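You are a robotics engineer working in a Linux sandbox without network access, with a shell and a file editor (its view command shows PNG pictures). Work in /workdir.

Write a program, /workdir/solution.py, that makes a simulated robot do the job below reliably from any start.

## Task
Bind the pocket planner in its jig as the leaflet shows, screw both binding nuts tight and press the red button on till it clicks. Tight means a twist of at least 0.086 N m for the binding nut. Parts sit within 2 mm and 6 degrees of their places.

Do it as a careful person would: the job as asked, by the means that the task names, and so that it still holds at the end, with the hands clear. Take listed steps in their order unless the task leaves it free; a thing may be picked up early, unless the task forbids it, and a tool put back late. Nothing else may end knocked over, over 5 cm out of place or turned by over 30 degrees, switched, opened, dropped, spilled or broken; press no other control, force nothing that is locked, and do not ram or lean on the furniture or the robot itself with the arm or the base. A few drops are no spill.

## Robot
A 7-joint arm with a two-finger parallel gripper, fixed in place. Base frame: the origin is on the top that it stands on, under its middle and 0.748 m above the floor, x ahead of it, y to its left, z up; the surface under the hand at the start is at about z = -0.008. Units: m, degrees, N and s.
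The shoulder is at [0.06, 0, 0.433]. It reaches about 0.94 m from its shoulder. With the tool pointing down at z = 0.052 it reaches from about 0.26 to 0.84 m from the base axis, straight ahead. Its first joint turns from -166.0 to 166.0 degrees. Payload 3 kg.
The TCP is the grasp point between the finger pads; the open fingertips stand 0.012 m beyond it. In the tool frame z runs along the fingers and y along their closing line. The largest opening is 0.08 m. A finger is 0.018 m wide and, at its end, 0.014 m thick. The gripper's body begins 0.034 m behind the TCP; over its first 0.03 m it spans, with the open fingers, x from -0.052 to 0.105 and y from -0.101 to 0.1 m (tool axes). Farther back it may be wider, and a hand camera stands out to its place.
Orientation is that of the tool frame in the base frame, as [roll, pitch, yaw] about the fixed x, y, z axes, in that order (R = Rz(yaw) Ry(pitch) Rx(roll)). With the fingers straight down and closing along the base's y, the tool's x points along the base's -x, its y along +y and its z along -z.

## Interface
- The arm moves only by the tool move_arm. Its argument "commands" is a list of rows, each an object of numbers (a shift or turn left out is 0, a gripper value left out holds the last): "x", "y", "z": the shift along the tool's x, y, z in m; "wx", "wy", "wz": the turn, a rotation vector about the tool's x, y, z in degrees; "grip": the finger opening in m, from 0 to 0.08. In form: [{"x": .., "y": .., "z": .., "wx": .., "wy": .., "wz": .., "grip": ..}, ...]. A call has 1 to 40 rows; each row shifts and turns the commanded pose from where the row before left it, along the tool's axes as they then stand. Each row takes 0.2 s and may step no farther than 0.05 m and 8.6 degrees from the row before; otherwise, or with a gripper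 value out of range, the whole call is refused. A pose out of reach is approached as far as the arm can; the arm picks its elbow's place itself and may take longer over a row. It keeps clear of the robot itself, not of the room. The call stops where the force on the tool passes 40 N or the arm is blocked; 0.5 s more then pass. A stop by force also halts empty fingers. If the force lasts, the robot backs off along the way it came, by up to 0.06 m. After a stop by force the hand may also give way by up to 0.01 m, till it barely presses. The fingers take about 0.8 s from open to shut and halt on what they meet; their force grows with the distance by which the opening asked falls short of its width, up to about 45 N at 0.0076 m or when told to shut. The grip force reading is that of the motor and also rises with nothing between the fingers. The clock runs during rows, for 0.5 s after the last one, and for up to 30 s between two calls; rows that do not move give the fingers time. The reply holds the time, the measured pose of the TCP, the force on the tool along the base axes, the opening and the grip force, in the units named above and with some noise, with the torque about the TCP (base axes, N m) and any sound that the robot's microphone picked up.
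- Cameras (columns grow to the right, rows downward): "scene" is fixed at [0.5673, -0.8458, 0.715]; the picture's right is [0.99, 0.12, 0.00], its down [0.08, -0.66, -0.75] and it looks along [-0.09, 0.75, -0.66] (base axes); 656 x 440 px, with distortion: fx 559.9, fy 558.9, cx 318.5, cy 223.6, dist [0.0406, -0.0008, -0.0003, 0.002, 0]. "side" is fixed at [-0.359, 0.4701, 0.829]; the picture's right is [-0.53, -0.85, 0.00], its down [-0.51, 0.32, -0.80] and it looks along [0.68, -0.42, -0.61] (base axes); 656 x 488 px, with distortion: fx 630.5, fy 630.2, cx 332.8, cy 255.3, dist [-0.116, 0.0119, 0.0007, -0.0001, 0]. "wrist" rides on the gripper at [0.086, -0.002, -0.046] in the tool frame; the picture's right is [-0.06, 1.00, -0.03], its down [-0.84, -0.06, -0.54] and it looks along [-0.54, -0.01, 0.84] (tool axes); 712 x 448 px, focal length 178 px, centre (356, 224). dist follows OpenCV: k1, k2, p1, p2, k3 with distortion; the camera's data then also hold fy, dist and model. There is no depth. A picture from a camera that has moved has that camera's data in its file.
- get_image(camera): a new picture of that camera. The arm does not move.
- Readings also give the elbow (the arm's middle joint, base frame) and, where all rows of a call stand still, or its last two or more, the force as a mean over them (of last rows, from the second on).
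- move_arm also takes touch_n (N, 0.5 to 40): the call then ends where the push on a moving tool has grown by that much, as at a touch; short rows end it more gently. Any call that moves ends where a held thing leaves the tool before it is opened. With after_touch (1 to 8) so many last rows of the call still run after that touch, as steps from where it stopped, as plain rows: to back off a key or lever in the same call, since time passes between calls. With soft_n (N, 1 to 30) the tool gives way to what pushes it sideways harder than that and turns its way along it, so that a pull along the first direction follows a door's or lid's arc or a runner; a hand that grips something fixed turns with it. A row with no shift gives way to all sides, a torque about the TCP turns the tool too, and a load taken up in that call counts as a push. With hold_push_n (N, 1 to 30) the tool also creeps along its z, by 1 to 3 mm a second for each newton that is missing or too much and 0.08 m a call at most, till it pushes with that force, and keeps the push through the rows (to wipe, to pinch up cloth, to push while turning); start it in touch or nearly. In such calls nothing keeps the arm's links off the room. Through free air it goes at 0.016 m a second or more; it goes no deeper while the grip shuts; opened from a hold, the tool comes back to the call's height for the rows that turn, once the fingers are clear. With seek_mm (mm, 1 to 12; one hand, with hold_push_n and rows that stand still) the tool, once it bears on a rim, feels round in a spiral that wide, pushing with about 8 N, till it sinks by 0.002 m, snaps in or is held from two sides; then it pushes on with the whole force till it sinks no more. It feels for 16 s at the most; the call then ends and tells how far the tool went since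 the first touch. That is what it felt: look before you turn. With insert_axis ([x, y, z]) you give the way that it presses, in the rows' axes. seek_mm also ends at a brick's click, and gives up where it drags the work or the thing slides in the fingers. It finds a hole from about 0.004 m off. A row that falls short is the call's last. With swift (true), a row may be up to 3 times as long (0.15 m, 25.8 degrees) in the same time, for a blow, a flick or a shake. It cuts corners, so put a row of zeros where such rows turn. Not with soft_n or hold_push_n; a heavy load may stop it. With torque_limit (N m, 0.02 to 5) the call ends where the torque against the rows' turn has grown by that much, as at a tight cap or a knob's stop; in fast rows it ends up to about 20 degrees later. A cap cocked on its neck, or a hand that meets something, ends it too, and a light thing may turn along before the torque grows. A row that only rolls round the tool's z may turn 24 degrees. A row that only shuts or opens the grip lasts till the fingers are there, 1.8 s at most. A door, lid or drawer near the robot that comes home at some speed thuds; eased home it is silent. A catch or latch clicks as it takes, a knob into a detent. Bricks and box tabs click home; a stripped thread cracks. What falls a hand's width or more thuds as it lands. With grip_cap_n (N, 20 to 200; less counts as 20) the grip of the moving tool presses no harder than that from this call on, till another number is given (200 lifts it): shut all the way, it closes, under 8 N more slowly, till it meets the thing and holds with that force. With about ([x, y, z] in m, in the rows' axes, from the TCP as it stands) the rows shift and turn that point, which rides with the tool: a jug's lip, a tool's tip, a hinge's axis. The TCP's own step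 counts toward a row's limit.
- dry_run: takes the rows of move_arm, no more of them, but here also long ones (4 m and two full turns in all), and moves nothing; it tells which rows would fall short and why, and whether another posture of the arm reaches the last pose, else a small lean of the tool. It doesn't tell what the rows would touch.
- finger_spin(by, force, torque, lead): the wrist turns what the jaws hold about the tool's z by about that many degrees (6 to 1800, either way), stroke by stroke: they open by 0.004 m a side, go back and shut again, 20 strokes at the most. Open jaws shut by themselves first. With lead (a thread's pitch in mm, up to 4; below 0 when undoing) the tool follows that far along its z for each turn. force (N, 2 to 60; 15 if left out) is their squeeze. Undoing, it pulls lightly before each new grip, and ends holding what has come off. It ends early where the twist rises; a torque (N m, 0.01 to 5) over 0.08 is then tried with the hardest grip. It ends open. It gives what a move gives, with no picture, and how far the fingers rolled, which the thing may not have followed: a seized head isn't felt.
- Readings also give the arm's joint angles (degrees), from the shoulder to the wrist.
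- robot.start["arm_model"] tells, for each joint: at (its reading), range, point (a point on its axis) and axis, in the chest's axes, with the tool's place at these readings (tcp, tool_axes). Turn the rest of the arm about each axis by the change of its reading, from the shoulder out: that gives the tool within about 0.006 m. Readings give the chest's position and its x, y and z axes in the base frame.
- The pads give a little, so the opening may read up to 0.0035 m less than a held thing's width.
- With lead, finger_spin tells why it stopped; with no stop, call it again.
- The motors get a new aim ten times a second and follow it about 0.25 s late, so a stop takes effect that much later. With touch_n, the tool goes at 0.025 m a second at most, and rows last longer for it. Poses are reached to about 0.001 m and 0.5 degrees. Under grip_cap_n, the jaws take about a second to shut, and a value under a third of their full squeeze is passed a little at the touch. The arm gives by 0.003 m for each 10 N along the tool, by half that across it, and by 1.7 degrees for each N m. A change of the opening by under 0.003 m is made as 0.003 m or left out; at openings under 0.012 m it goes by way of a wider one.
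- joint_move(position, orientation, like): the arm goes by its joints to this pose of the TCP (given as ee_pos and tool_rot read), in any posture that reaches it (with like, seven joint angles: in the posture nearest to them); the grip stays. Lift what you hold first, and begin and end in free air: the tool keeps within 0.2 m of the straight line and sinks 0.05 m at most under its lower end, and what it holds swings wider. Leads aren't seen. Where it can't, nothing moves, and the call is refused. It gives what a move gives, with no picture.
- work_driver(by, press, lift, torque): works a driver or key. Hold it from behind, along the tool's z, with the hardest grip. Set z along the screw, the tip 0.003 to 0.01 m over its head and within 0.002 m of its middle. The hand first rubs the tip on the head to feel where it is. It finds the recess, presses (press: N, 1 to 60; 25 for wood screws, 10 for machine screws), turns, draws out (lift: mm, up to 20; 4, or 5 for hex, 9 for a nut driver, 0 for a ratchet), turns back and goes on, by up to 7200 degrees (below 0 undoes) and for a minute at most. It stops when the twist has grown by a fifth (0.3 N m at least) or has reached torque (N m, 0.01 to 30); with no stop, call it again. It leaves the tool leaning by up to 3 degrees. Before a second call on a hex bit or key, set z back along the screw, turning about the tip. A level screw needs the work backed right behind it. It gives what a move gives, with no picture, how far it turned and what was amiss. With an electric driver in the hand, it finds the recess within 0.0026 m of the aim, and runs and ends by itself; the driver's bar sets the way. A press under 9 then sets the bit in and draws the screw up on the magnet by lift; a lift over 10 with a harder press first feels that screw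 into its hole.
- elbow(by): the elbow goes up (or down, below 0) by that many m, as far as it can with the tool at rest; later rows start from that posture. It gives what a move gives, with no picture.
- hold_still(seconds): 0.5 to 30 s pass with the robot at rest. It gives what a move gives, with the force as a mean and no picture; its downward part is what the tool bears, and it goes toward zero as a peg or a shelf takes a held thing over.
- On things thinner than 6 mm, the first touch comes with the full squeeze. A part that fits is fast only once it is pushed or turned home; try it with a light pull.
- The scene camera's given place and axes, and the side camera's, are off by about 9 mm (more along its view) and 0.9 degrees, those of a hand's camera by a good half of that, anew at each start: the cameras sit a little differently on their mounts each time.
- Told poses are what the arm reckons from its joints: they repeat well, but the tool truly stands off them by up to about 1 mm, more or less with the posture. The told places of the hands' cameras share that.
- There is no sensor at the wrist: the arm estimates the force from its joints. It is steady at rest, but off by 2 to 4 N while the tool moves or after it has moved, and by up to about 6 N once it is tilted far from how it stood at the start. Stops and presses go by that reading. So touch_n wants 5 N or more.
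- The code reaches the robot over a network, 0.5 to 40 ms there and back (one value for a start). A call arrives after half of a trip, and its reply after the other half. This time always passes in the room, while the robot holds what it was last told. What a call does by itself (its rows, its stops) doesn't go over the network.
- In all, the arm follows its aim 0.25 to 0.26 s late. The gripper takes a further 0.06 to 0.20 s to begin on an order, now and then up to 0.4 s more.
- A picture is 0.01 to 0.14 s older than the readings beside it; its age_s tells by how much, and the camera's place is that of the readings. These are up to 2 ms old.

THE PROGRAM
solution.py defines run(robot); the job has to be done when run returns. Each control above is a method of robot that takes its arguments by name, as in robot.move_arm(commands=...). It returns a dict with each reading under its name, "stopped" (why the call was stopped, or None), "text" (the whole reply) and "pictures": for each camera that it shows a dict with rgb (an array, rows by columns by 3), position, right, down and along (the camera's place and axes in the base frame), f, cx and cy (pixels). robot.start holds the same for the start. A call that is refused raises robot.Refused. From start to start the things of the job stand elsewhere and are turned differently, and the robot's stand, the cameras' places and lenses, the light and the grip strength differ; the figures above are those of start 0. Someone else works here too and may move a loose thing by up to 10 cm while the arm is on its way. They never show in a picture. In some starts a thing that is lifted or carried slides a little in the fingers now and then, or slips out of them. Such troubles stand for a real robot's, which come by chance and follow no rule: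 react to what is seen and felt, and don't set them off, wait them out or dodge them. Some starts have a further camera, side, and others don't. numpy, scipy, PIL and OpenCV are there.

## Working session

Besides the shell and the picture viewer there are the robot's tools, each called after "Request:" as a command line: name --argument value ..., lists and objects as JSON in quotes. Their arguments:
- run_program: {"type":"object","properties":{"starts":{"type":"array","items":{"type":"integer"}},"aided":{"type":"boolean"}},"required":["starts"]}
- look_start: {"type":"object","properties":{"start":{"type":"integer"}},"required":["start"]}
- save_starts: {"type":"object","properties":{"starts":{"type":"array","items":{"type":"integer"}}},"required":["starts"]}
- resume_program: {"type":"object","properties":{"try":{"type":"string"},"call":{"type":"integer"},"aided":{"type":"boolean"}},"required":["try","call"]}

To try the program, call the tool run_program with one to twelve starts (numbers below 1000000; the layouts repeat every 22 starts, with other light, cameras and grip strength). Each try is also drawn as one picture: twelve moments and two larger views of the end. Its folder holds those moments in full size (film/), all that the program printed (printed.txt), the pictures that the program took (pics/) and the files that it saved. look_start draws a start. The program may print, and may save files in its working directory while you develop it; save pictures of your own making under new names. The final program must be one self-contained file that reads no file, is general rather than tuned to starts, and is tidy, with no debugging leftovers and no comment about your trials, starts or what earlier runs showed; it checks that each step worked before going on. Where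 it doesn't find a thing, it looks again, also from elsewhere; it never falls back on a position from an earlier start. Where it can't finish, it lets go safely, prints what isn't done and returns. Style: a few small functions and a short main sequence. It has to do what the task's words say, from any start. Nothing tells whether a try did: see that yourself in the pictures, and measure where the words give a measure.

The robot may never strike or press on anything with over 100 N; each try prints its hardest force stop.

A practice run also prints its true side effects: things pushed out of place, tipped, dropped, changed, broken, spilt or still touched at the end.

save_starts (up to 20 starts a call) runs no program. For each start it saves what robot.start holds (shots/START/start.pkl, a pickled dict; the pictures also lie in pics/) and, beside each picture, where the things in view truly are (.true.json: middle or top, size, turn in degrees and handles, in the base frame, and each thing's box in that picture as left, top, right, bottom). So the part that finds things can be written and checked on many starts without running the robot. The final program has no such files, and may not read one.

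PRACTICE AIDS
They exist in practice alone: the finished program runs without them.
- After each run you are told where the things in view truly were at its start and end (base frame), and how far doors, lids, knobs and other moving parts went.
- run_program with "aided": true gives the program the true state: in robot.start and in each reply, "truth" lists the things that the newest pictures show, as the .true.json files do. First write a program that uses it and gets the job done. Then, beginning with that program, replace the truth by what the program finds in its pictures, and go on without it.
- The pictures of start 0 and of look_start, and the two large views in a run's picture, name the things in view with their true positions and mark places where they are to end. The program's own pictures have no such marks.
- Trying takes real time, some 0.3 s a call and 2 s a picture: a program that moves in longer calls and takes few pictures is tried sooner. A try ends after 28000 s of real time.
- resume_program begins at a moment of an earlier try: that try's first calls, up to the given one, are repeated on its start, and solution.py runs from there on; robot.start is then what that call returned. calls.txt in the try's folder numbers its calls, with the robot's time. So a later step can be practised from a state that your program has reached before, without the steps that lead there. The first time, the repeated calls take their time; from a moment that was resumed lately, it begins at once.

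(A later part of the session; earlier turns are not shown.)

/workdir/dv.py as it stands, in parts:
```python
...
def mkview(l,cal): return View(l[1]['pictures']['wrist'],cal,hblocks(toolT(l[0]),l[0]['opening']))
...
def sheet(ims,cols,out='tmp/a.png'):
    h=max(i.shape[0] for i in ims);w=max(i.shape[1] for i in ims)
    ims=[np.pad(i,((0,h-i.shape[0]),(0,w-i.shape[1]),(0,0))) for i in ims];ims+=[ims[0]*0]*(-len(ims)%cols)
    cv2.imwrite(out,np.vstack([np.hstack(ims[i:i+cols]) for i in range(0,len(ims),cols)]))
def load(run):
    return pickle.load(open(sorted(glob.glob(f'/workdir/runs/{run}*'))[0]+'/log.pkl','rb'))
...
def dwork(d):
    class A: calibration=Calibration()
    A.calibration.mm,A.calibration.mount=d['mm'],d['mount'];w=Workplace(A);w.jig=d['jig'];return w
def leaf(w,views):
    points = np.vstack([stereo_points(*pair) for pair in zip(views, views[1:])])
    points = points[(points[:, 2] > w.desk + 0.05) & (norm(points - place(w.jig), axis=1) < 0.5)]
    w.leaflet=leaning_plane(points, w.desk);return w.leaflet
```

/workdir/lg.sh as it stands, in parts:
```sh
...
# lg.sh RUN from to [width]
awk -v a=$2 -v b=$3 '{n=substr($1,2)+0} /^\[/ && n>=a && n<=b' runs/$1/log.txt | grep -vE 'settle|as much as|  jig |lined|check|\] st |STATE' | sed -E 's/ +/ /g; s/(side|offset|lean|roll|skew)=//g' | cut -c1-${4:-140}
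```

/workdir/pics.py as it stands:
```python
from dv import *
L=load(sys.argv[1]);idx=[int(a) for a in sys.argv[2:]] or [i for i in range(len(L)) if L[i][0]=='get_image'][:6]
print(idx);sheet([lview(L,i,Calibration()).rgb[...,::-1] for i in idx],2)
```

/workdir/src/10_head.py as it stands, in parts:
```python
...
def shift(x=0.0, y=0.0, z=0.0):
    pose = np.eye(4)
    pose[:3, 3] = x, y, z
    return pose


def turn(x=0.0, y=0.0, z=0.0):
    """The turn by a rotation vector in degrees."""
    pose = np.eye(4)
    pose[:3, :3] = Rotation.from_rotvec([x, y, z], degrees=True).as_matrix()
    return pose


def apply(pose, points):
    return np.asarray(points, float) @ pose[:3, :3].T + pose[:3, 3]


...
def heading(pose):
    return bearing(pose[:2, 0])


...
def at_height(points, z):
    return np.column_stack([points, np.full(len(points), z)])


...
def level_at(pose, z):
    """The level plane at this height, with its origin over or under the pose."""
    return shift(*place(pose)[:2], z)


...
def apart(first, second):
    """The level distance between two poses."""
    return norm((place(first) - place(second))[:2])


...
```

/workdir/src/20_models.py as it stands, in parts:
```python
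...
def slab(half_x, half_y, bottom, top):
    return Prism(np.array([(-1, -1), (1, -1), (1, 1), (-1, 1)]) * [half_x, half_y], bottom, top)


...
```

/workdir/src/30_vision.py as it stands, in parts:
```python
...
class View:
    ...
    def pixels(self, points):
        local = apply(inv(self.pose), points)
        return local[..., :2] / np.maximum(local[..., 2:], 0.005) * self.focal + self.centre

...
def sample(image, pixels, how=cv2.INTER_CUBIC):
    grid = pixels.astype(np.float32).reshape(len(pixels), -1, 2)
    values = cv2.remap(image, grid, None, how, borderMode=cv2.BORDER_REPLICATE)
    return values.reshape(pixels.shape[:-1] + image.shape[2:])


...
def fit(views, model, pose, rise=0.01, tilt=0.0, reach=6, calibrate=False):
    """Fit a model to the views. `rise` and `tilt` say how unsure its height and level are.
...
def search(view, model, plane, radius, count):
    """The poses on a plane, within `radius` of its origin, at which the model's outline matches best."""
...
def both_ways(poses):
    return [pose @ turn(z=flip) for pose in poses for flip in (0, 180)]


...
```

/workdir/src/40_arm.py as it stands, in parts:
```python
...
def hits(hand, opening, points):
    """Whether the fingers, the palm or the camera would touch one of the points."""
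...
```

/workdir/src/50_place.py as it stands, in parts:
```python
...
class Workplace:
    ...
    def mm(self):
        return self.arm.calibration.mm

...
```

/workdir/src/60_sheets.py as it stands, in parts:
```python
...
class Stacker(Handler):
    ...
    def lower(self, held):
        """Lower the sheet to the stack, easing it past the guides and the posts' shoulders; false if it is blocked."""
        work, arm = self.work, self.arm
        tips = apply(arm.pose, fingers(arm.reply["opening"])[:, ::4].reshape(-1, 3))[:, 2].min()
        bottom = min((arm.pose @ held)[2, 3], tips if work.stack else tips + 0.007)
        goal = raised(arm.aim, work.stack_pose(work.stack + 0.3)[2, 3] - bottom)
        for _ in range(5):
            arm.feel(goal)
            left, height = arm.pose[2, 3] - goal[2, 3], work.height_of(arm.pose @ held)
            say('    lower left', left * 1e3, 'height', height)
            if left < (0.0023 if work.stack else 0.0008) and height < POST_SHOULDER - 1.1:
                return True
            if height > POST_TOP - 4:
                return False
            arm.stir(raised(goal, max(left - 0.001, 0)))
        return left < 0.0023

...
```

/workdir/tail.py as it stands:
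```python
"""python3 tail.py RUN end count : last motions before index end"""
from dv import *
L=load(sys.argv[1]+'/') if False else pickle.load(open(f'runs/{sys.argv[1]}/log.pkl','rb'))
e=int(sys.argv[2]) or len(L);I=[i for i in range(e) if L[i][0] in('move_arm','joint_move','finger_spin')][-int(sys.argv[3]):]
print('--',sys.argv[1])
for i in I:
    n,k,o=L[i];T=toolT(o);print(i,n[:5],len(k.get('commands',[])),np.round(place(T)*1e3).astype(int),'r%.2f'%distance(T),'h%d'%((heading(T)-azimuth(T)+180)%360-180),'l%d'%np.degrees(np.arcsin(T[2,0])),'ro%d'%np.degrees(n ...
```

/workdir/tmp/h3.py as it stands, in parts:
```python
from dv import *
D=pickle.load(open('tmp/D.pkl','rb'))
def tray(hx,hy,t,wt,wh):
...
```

View /workdir/tmp/a.png

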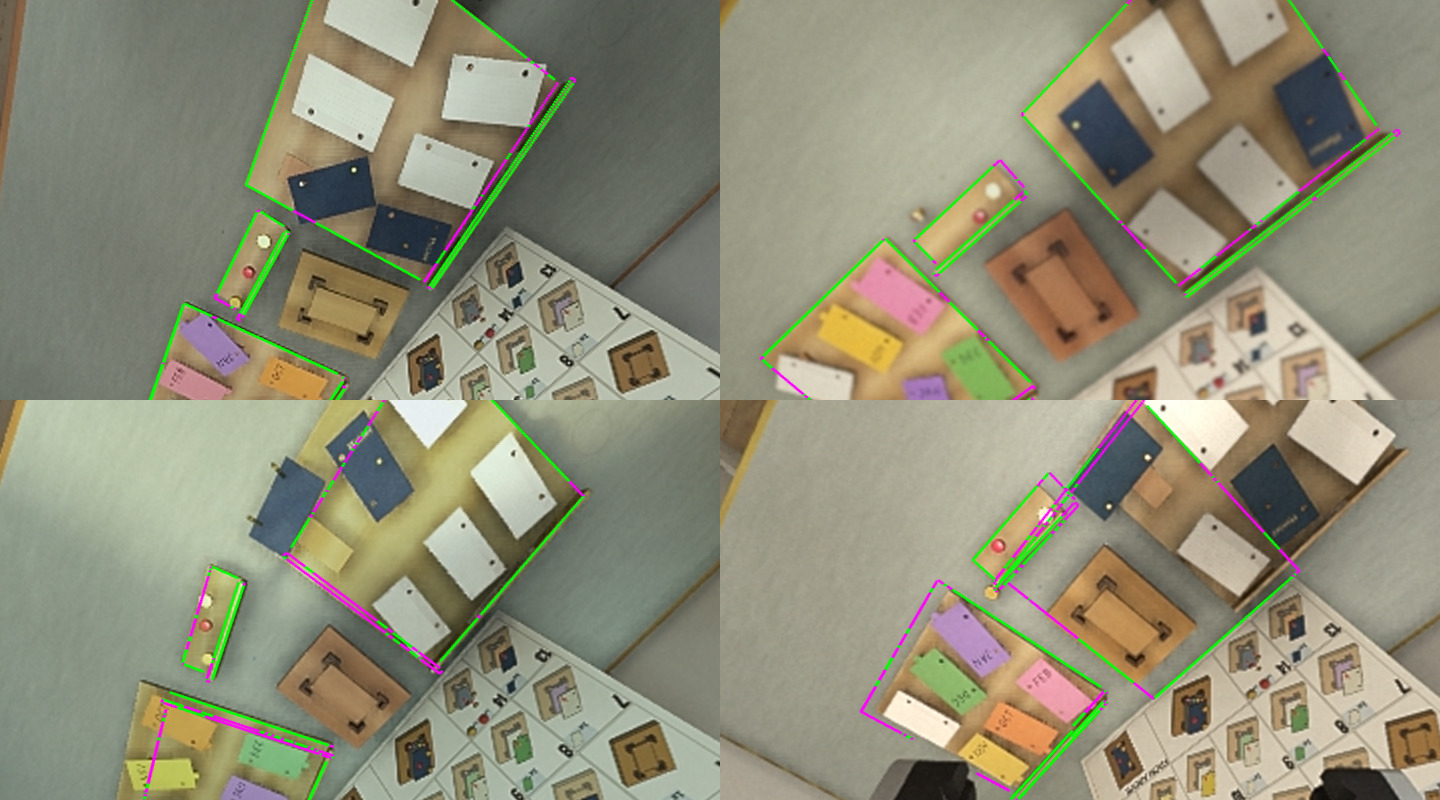

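```bash
cd /workdir
cat > tmp/h5.py <<'E'
from dv import *
from multiprocessing import Pool
D=pickle.load(open('tmp/D.pkl','rb'))
def tray(hx,hy):
    w=slab(hx,2.5,8,33);return [slab(hx,hy,0,8),w._replace(outline=w.outline+[0,hy-2.5])]
def one(s):
    d=D[s];w=dwork(d);V=[mkview(l,w.arm.calibration) for l in d['over'][:3]];leaf(w,V)
    plane=level_at(w.jig,w.desk)@turn(z=heading(w.leaflet));items=[];txt='%d %.2f '%(s,w.mm*1e3);t0=time.time()
    for half,n in ((131,139),2),((72,24),1):
        Fs=[]
        for size in np.arange(.88,1.15,.02):
            M=tray(*np.array(half)*size)
            Fs+=[(fit(V,M,g,rise=0,reach=4),M,size) for g in both_ways(search(V[1],M,plane,.35,5)) if g[:3,0]@plane[:3,0]>.75]
        K=[]
        for f in sorted(Fs,key=lambda f:-f[0].whole-f[0].body):
            if all(apart(f[0].pose,k[0].pose)>.1 for k in K): K.append(f)
        txt+=' | '+' '.join('%d/%d@%.2f'%(100*k.body,100*k.detail,z) for k,M,z in K[:n+1]);items+=[(M,k.pose) for k,M,z in K[:n]]
    g=apply(plane@shift(z=.008),np.stack([*np.meshgrid(np.arange(-.44,.44,.0025),np.arange(.14,-.29,-.0025))]+[np.zeros((172,352))],-1))
    im=sample(V[1].rgb,V[1].pixels(g))[...,::-1].copy();cv2.putText(im,str(s),(2,12),0,.45,(0,0,255))
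    for M,p in items:
        q=apply(inv(plane)@p,at_height(M[0].outline,0)*w.mm);cv2.polylines(im,[(np.c_[q[:,0]+.44,.14-q[:,1]]/.0025*16).astype(np.int32)],True,(255,0,0),1,cv2.LINE_AA,4)
    return txt+' %.0fs'%(time.time()-t0),im
cv2.setNumThreads(0)
R=Pool(2).map(one,sorted(D));print('\n'.join(r[0] for r in R));sheet([r[1] for r in R],4)
E
OMP_NUM_THREADS=1 python3 - < tmp/h5.py
```

```text
0 0.97  | 86/90@1.06 75/69@1.08 44/53@0.92 | 74/85@1.10 82/23@0.88 22s
1 1.03  | 79/60@0.96 68/77@0.96 45/34@0.90 | 63/84@1.06 62/6@0.98 20s
2 1.06  | 61/62@0.88 49/86@0.90 44/11@0.88 | 65/81@1.06 56/21@0.88 16s
3 0.98  | 81/47@1.02 43/43@1.08 42/41@1.12 | 65/89@1.00 27/36@0.88 20s
4 1.03  | 84/77@0.94 48/56@0.92 42/52@0.90 | 85/79@0.90 52/33@1.06 19s
5 1.04  | 89/57@0.92 78/60@0.92 36/35@0.88 | 64/75@0.92 75/11@0.88 19s
6 0.97  | 85/61@1.06 77/81@1.06 54/53@0.98 | 59/94@1.06 54/34@0.98 26s
7 0.96  | 89/89@0.98 78/76@0.96 62/45@0.92 | 76/89@0.96 65/5@0.96 27s
8 0.99  | 85/58@0.96 74/42@0.96 35/57@0.98 | 66/73@1.12 50/5@0.98 21s
9 0.93  | 92/51@1.06 78/53@1.08 67/20@0.88 | 85/86@1.10 20/35@0.88 27s
10 1.04  | 71/68@0.94 49/43@0.94 45/33@1.06 | 76/81@0.90 56/14@0.88 23s
11 1.01  | 78/73@0.92 56/79@0.90 46/35@1.02 | 70/74@0.96 73/4@0.96 20s
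12 1.01  | 85/92@0.98 90/71@1.00 47/51@1.12 | 89/77@0.96 64/6@1.02 21s
13 0.95  | 92/77@1.00 78/68@1.02 71/51@0.90 | 77/91@1.14 69/2@1.08 22s
14 0.92  | 94/53@1.12 61/96@1.12 51/52@0.98 | 82/55@0.92 58/20@0.90 22s
15 1.04  | 85/67@1.00 73/42@1.00 41/49@1.02 | 85/69@0.88 81/18@0.94 20s
16 1.00  | 81/45@1.02 53/50@0.88 39/87@0.94 | 84/87@1.10 42/37@0.92 21s
17 0.99  | 89/72@1.06 91/61@1.04 45/38@1.08 | 73/90@1.00 20s
18 1.03  | 78/68@0.92 72/85@0.94 50/58@1.12 | 68/85@1.08 72/14@0.98 19s
19 0.98  | 72/80@1.00 59/31@1.04 46/37@0.90 | 86/90@0.98 29/49@1.06 20s
20 0.98  | 79/73@0.96 67/75@0.98 48/60@0.92 | 69/80@1.06 38/38@1.06 20s
21 1.04  | 79/43@0.92 70/66@0.90 41/38@1.04 | 81/79@0.96 85/1@1.04 18s
```

View /workdir/tmp/a.png

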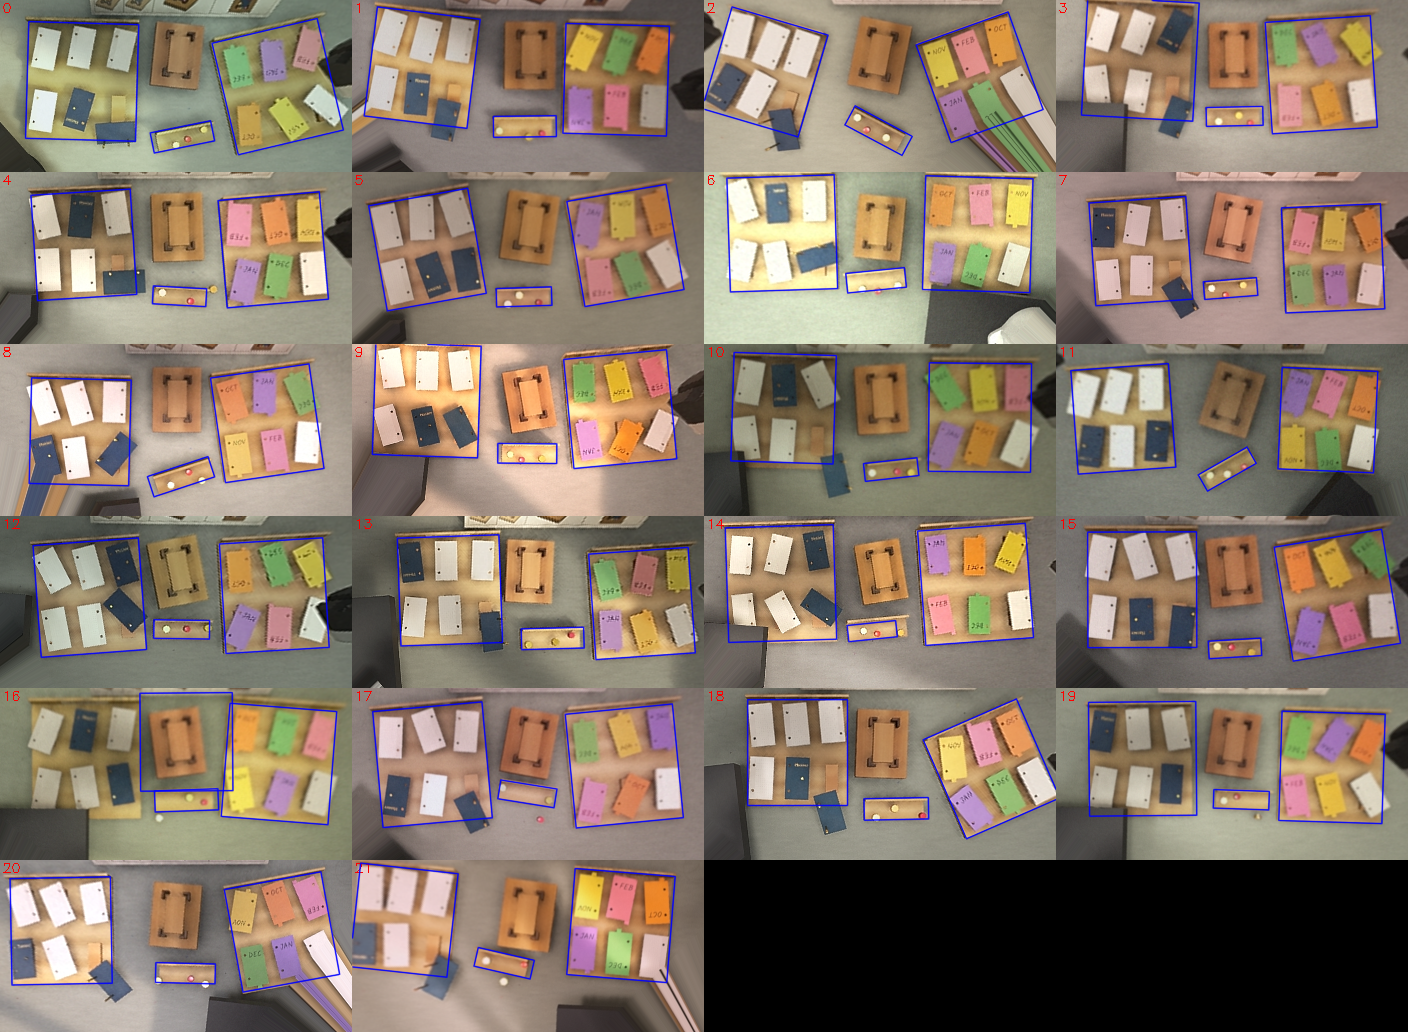

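```bash
cd /workdir
for r in runs/027* runs/029* runs/031*; do echo -n "${r#runs/} "; awk '/== back/{f=1} /== page/{exit} f' $r/log.txt | grep -E 'plan|lower left|down' | sed -E 's/ +/ /g; s/(side|offset|lean|roll|skew)=//g; s/\[[0-9]+\] //; s/ r [0-9.]+//; s/lower left/L/; s/height/h/; s/plan Grasp//; s/down.*//; s/([0-9]\.[0-9])[0-9]+/\1/g' | head -3 | tr '\n' ' '; echo; done; python3 tail.py 031_start13 80 4; python3 pics.py 031_start13 74 97
```

```text
027_start12 (-90, 0, 0, 0, 0) tilt [-0.1 0.0] z 17.8 (-90, 0, 0, 0, 0) tilt [-0.2 -0.4 ] z 34.3 L 4.1 h 4.4 
027_start20 (90, 0, 0, 0, 0) tilt [ 0.1 10.5 ] z 9.8 L 1.3 h 2.0 L 0.4 h 1.1 
029_start0 (-90, -23, 0, -8) tilt [13.5 -1.3] z 14.0 (-90, -12, 0, -8) tilt [13.6 -1.7] z 14.0 L 1.0 h 2.9 
029_start1 (-90, -23, -20, 0) tilt [ 1.4 -12.0] z 11.1 L 0.3 h 0.3  
029_start16 (-90, 0, 0, 0) tilt [-0.2 -0.2] z 17.8 L 0.2 h 0.3  
029_start17 (-90, 0, 0, 4) tilt [ -4.2 -12.4] z 14.0 L -0.2 h 0.6  
029_start19 (-90, 0, 0, 0) tilt [0.1 0.1] z 16.9 L 4.0 h 5.4 L 0.3 h 1.6 
029_start2 (90, 0, 0, 0) tilt [3.6 8.5] z 9.5 L 4.4 h 4.1 L 0.9 h 0.8 
029_start21 (90, 0, 0, 0) tilt [-4.2 8.4] z 9.5 L 0.5 h 0.9  
029_start4 (-90, 0, 0, 0) tilt [0.2 0. ] z 15.6 L 0.4 h 0.2  
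029_start5 (-90, 0, 0, 0) tilt [0.2 0.0] z 15.9 L 3.4 h 3.9 L 0.1 h 0.7 
029_start6 (-90, 0, 0, 0) tilt [0.2 0.1] z 17.7 L 0.3 h 0.6  
031_start10 (-90, 0, 0, -4) tilt [ 9.4 -2.1] z 7.2 L -0.2 h 0.2  
031_start13 (-90, -12, 0, -12) tilt [16.9 -1.4] z 18.6 L 2.8 h 9.8 L 3.2 h 10.2 
031_start15 (-90, 0, 0, 0) tilt [0.1 0.0] z 16.9 L 0.9 h 0.4 L 0.7 h 0.2 
031_start18 (-90, 0, 0, 0) tilt [1.7 7.7] z 8.6 L -0.2 h 0.0  
031_start19 (-90, 0, 0, 0) tilt [-0.0 0.3 ] z 17.1 L 1.3 h 2.4 L 0.4 h 1.5 
031_start3 (-90, -23, -10, 0) tilt [ 3.7 -10.8] z 11.9 L 4.0 h 4.1 L -0.1 h -0.0 
031_start7 (-90, 0, 0, 0) tilt [ -2.3 -11.3] z 12.2 
031_start8 (-90, 23, 10, 0) tilt [-0.1 -0.0] z 16.3 L 0.2 h 0.6  
-- 031_start13
76 move_ 20 [461 251  31] r0.47 h-128 l0 ro15 [2, 47, 23, 125, -22, 26, -41] o51 
77 move_ 3 [461 251  31] r0.47 h-129 l0 ro15 [2, 47, 23, 125, -22, 26, -42] o51 row 2: the force on the tool chang
78 move_ 20 [461 251  31] r0.47 h-128 l0 ro14 [3, 46, 22, 126, -23, 25, -41] o51 
79 move_ 3 [461 251  31] r0.47 h-128 l0 ro14 [3, 46, 22, 126, -23, 25, -41] o51 row 3: the force on the tool chang
[74, 97]
```

View /workdir/tmp/a.png

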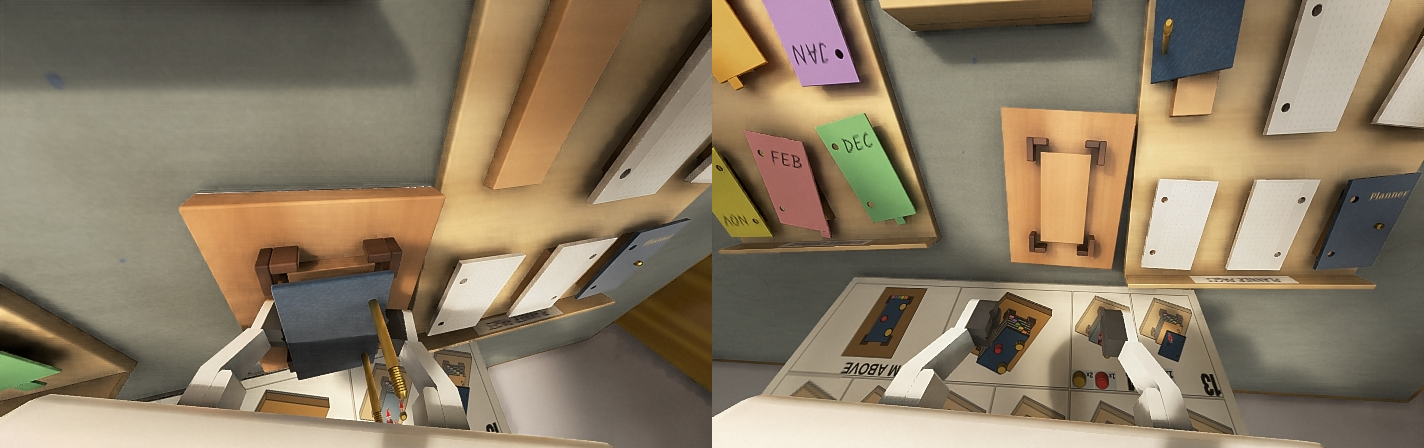

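```bash
cd /workdir && ls && wc -l src/*.py
```

```text
build.sh
crop.py
drops.py
dv.py
e1.py
e2.py
e3.py
e4.py
e5.py
e6.py
e7.py
e8.py
ed.py
ev.sh
exp_base.py
f1.py
g1.py
jt.py
lg.sh
lint.py
logwrap.py
mfit.py
mkres.py
mont.py
old
pics
pics.py
res.sh
runs
shots
slips.py
sm.sh
solution.py
src
start0
t1.py
t10.py
t11.py
t2.py
t3.py
t4.py
t5.py
t6.py
t7.py
t8.py
t9.py
tail.py
tmp
truth.py
vt.py
   92 src/10_head.py
   56 src/20_models.py
  326 src/30_vision.py
  187 src/40_arm.py
  215 src/50_place.py
  337 src/60_sheets.py
  212 src/70_fittings.py
   30 src/90_main.py
 1455 total
```

```bash
cd /workdir && cat src/10_head.py src/20_models.py
```

```text
"""Bind the pocket planner: stack it in the jig, screw on the nuts, press on the button.

Every part is measured by fitting the edges of a small model to the hand camera's pictures.
Poses are 4 x 4 matrices in metres. Models are in nominal millimetres, with z up from the
part's underside; their true scale is measured together with the camera's mount.
"""
from collections import namedtuple
from contextlib import suppress
from functools import partial
from itertools import islice, product

import cv2
import numpy as np
from numpy.linalg import inv, norm
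from scipy.optimize import linear_sum_assignment, minimize
from scipy.spatial.transform import Rotation


class Trouble(Exception):
    """A step did not work."""


# ---------------------------------------------------------------- geometry

def shift(x=0.0, y=0.0, z=0.0):
    pose = np.eye(4)
    pose[:3, 3] = x, y, z
    return pose


def turn(x=0.0, y=0.0, z=0.0):
    """The turn by a rotation vector in degrees."""
    pose = np.eye(4)
    pose[:3, :3] = Rotation.from_rotvec([x, y, z], degrees=True).as_matrix()
    return pose


def apply(pose, points):
    return np.asarray(points, float) @ pose[:3, :3].T + pose[:3, 3]


def place(pose):
    return pose[:3, 3]


def rotvec(pose):
    return Rotation.from_matrix(pose[:3, :3]).as_rotvec(degrees=True)


def bearing(vector):
    return np.degrees(np.arctan2(vector[1], vector[0]))


def heading(pose):
    return bearing(pose[:2, 0])


def unit(vectors):
    return vectors / (norm(vectors, axis=-1, keepdims=True) + 1e-12)


def at_height(points, z):
    return np.column_stack([points, np.full(len(points), z)])


def levelled(pose):
    return shift(*place(pose)) @ turn(z=heading(pose))


def level_at(pose, z):
    """The level plane at this height, with its origin over or under the pose."""
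    return shift(*place(pose)[:2], z)


def slant(pose):
    return np.degrees(np.arccos(np.clip(pose[2, 2], -1, 1)))


def apart(first, second):
    """The level distance between two poses."""
    return norm((place(first) - place(second))[:2])


def raised(pose, height):
    return shift(z=height) @ pose


def spun(pose, angle):
    """The pose turned about the upright through itself."""
    return shift(*place(pose)) @ turn(z=angle) @ shift(*-place(pose)) @ pose


# ---------------------------------------------------------------- models

Prism = namedtuple("Prism", "outline bottom top solid", defaults=[True])
Part = namedtuple("Part", "name colour model")


def slab(half_x, half_y, bottom, top):
    return Prism(np.array([(-1, -1), (1, -1), (1, 1), (-1, 1)]) * [half_x, half_y], bottom, top)


def rod(centre, radius, bottom, top):
    angles = np.radians(np.arange(0, 360, 15))
    return Prism(centre + radius * np.c_[np.cos(angles), np.sin(angles)], bottom, top)


def inside(prism, points):
    """Whether a point lies in or under the box round the prism."""
    low, high = prism.outline.min(0) - 1, prism.outline.max(0) + 1
    return ((points > [*low, -np.inf]) & (points < [*high, prism.top])).all(1).any()


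def hole(centre, radius, top):
    return Prism(rod(centre, radius, 0, 0).outline[::-1], 0, top, False)


def punched(thickness):
    return [slab(27.75, 49.7, 0, thickness)] + [hole(post, 3.35, thickness) for post in POSTS]


def posts(bottom):
    return [prism for post in POSTS for prism in (rod(post, 2.48, bottom, 40.9), rod(post, 1.46, POST_TOP, POST_TOP))]


def guide(side_x, side_y):
    corner = [(28.9, 37), (34.4, 37), (34.4, 56.4), (17, 56.4), (17, 50.9), (28.9, 50.9)]
    return Prism((np.array(corner) * [side_x, side_y])[::side_x * side_y], -8, 5)


POSTS, STUD = [(-19, 30), (-19, -30)], (12, 0)
GUIDE_TOP, POST_SHOULDER, POST_TOP, STUD_TOP = 5, 33.4, 42.2, 37
JIG = [slab(59.55, 79.6, -25.3, -8.15), slab(22.7, 44.7, -8, 0)] + [guide(*s) for s in product((1, -1), (1, -1))]
BACK = [slab(27.75, 49.7, 0, 3)] + posts(3)
FRONT = punched(3) + [rod(STUD, 3, 3, 6.5)]
PAGE, DIVIDER = punched(4), punched(1.5)
NUT = Part("binding nut", "brass", [rod((0, 0), 4.6, 0, 4), rod((0, 0), 8.3, 4, 10.9)])
BUTTON = Part("button", "red", [hole((0, 0), 3.2, 0), rod((0, 0), 7.9, 0, 7), rod((0, 0), 6.5, 9, 9)])

# Rough tints: log of red / green, log of blue / green, a quarter of the log of brightness.
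TINTS = {"cover": (-0.3, 0.3, -0.55), "page": (0.1, -0.1, -0.05), "pink": (1.05, 0.2, -0.1),
         "purple": (0.65, 0.8, -0.2), "green": (-0.6, -1.1, -0.2), "yellow": (0.3, -1.8, -0.1),
         "orange": (1.0, -1.45, -0.1)}
DIVIDERS = list(TINTS)[2:]
# The directions of those tints, in degrees, as the leaflet prints them.
INKS = {"pink": 16, "purple": 59, "green": -124, "yellow": -77, "orange": -40, "cover": 110}
```

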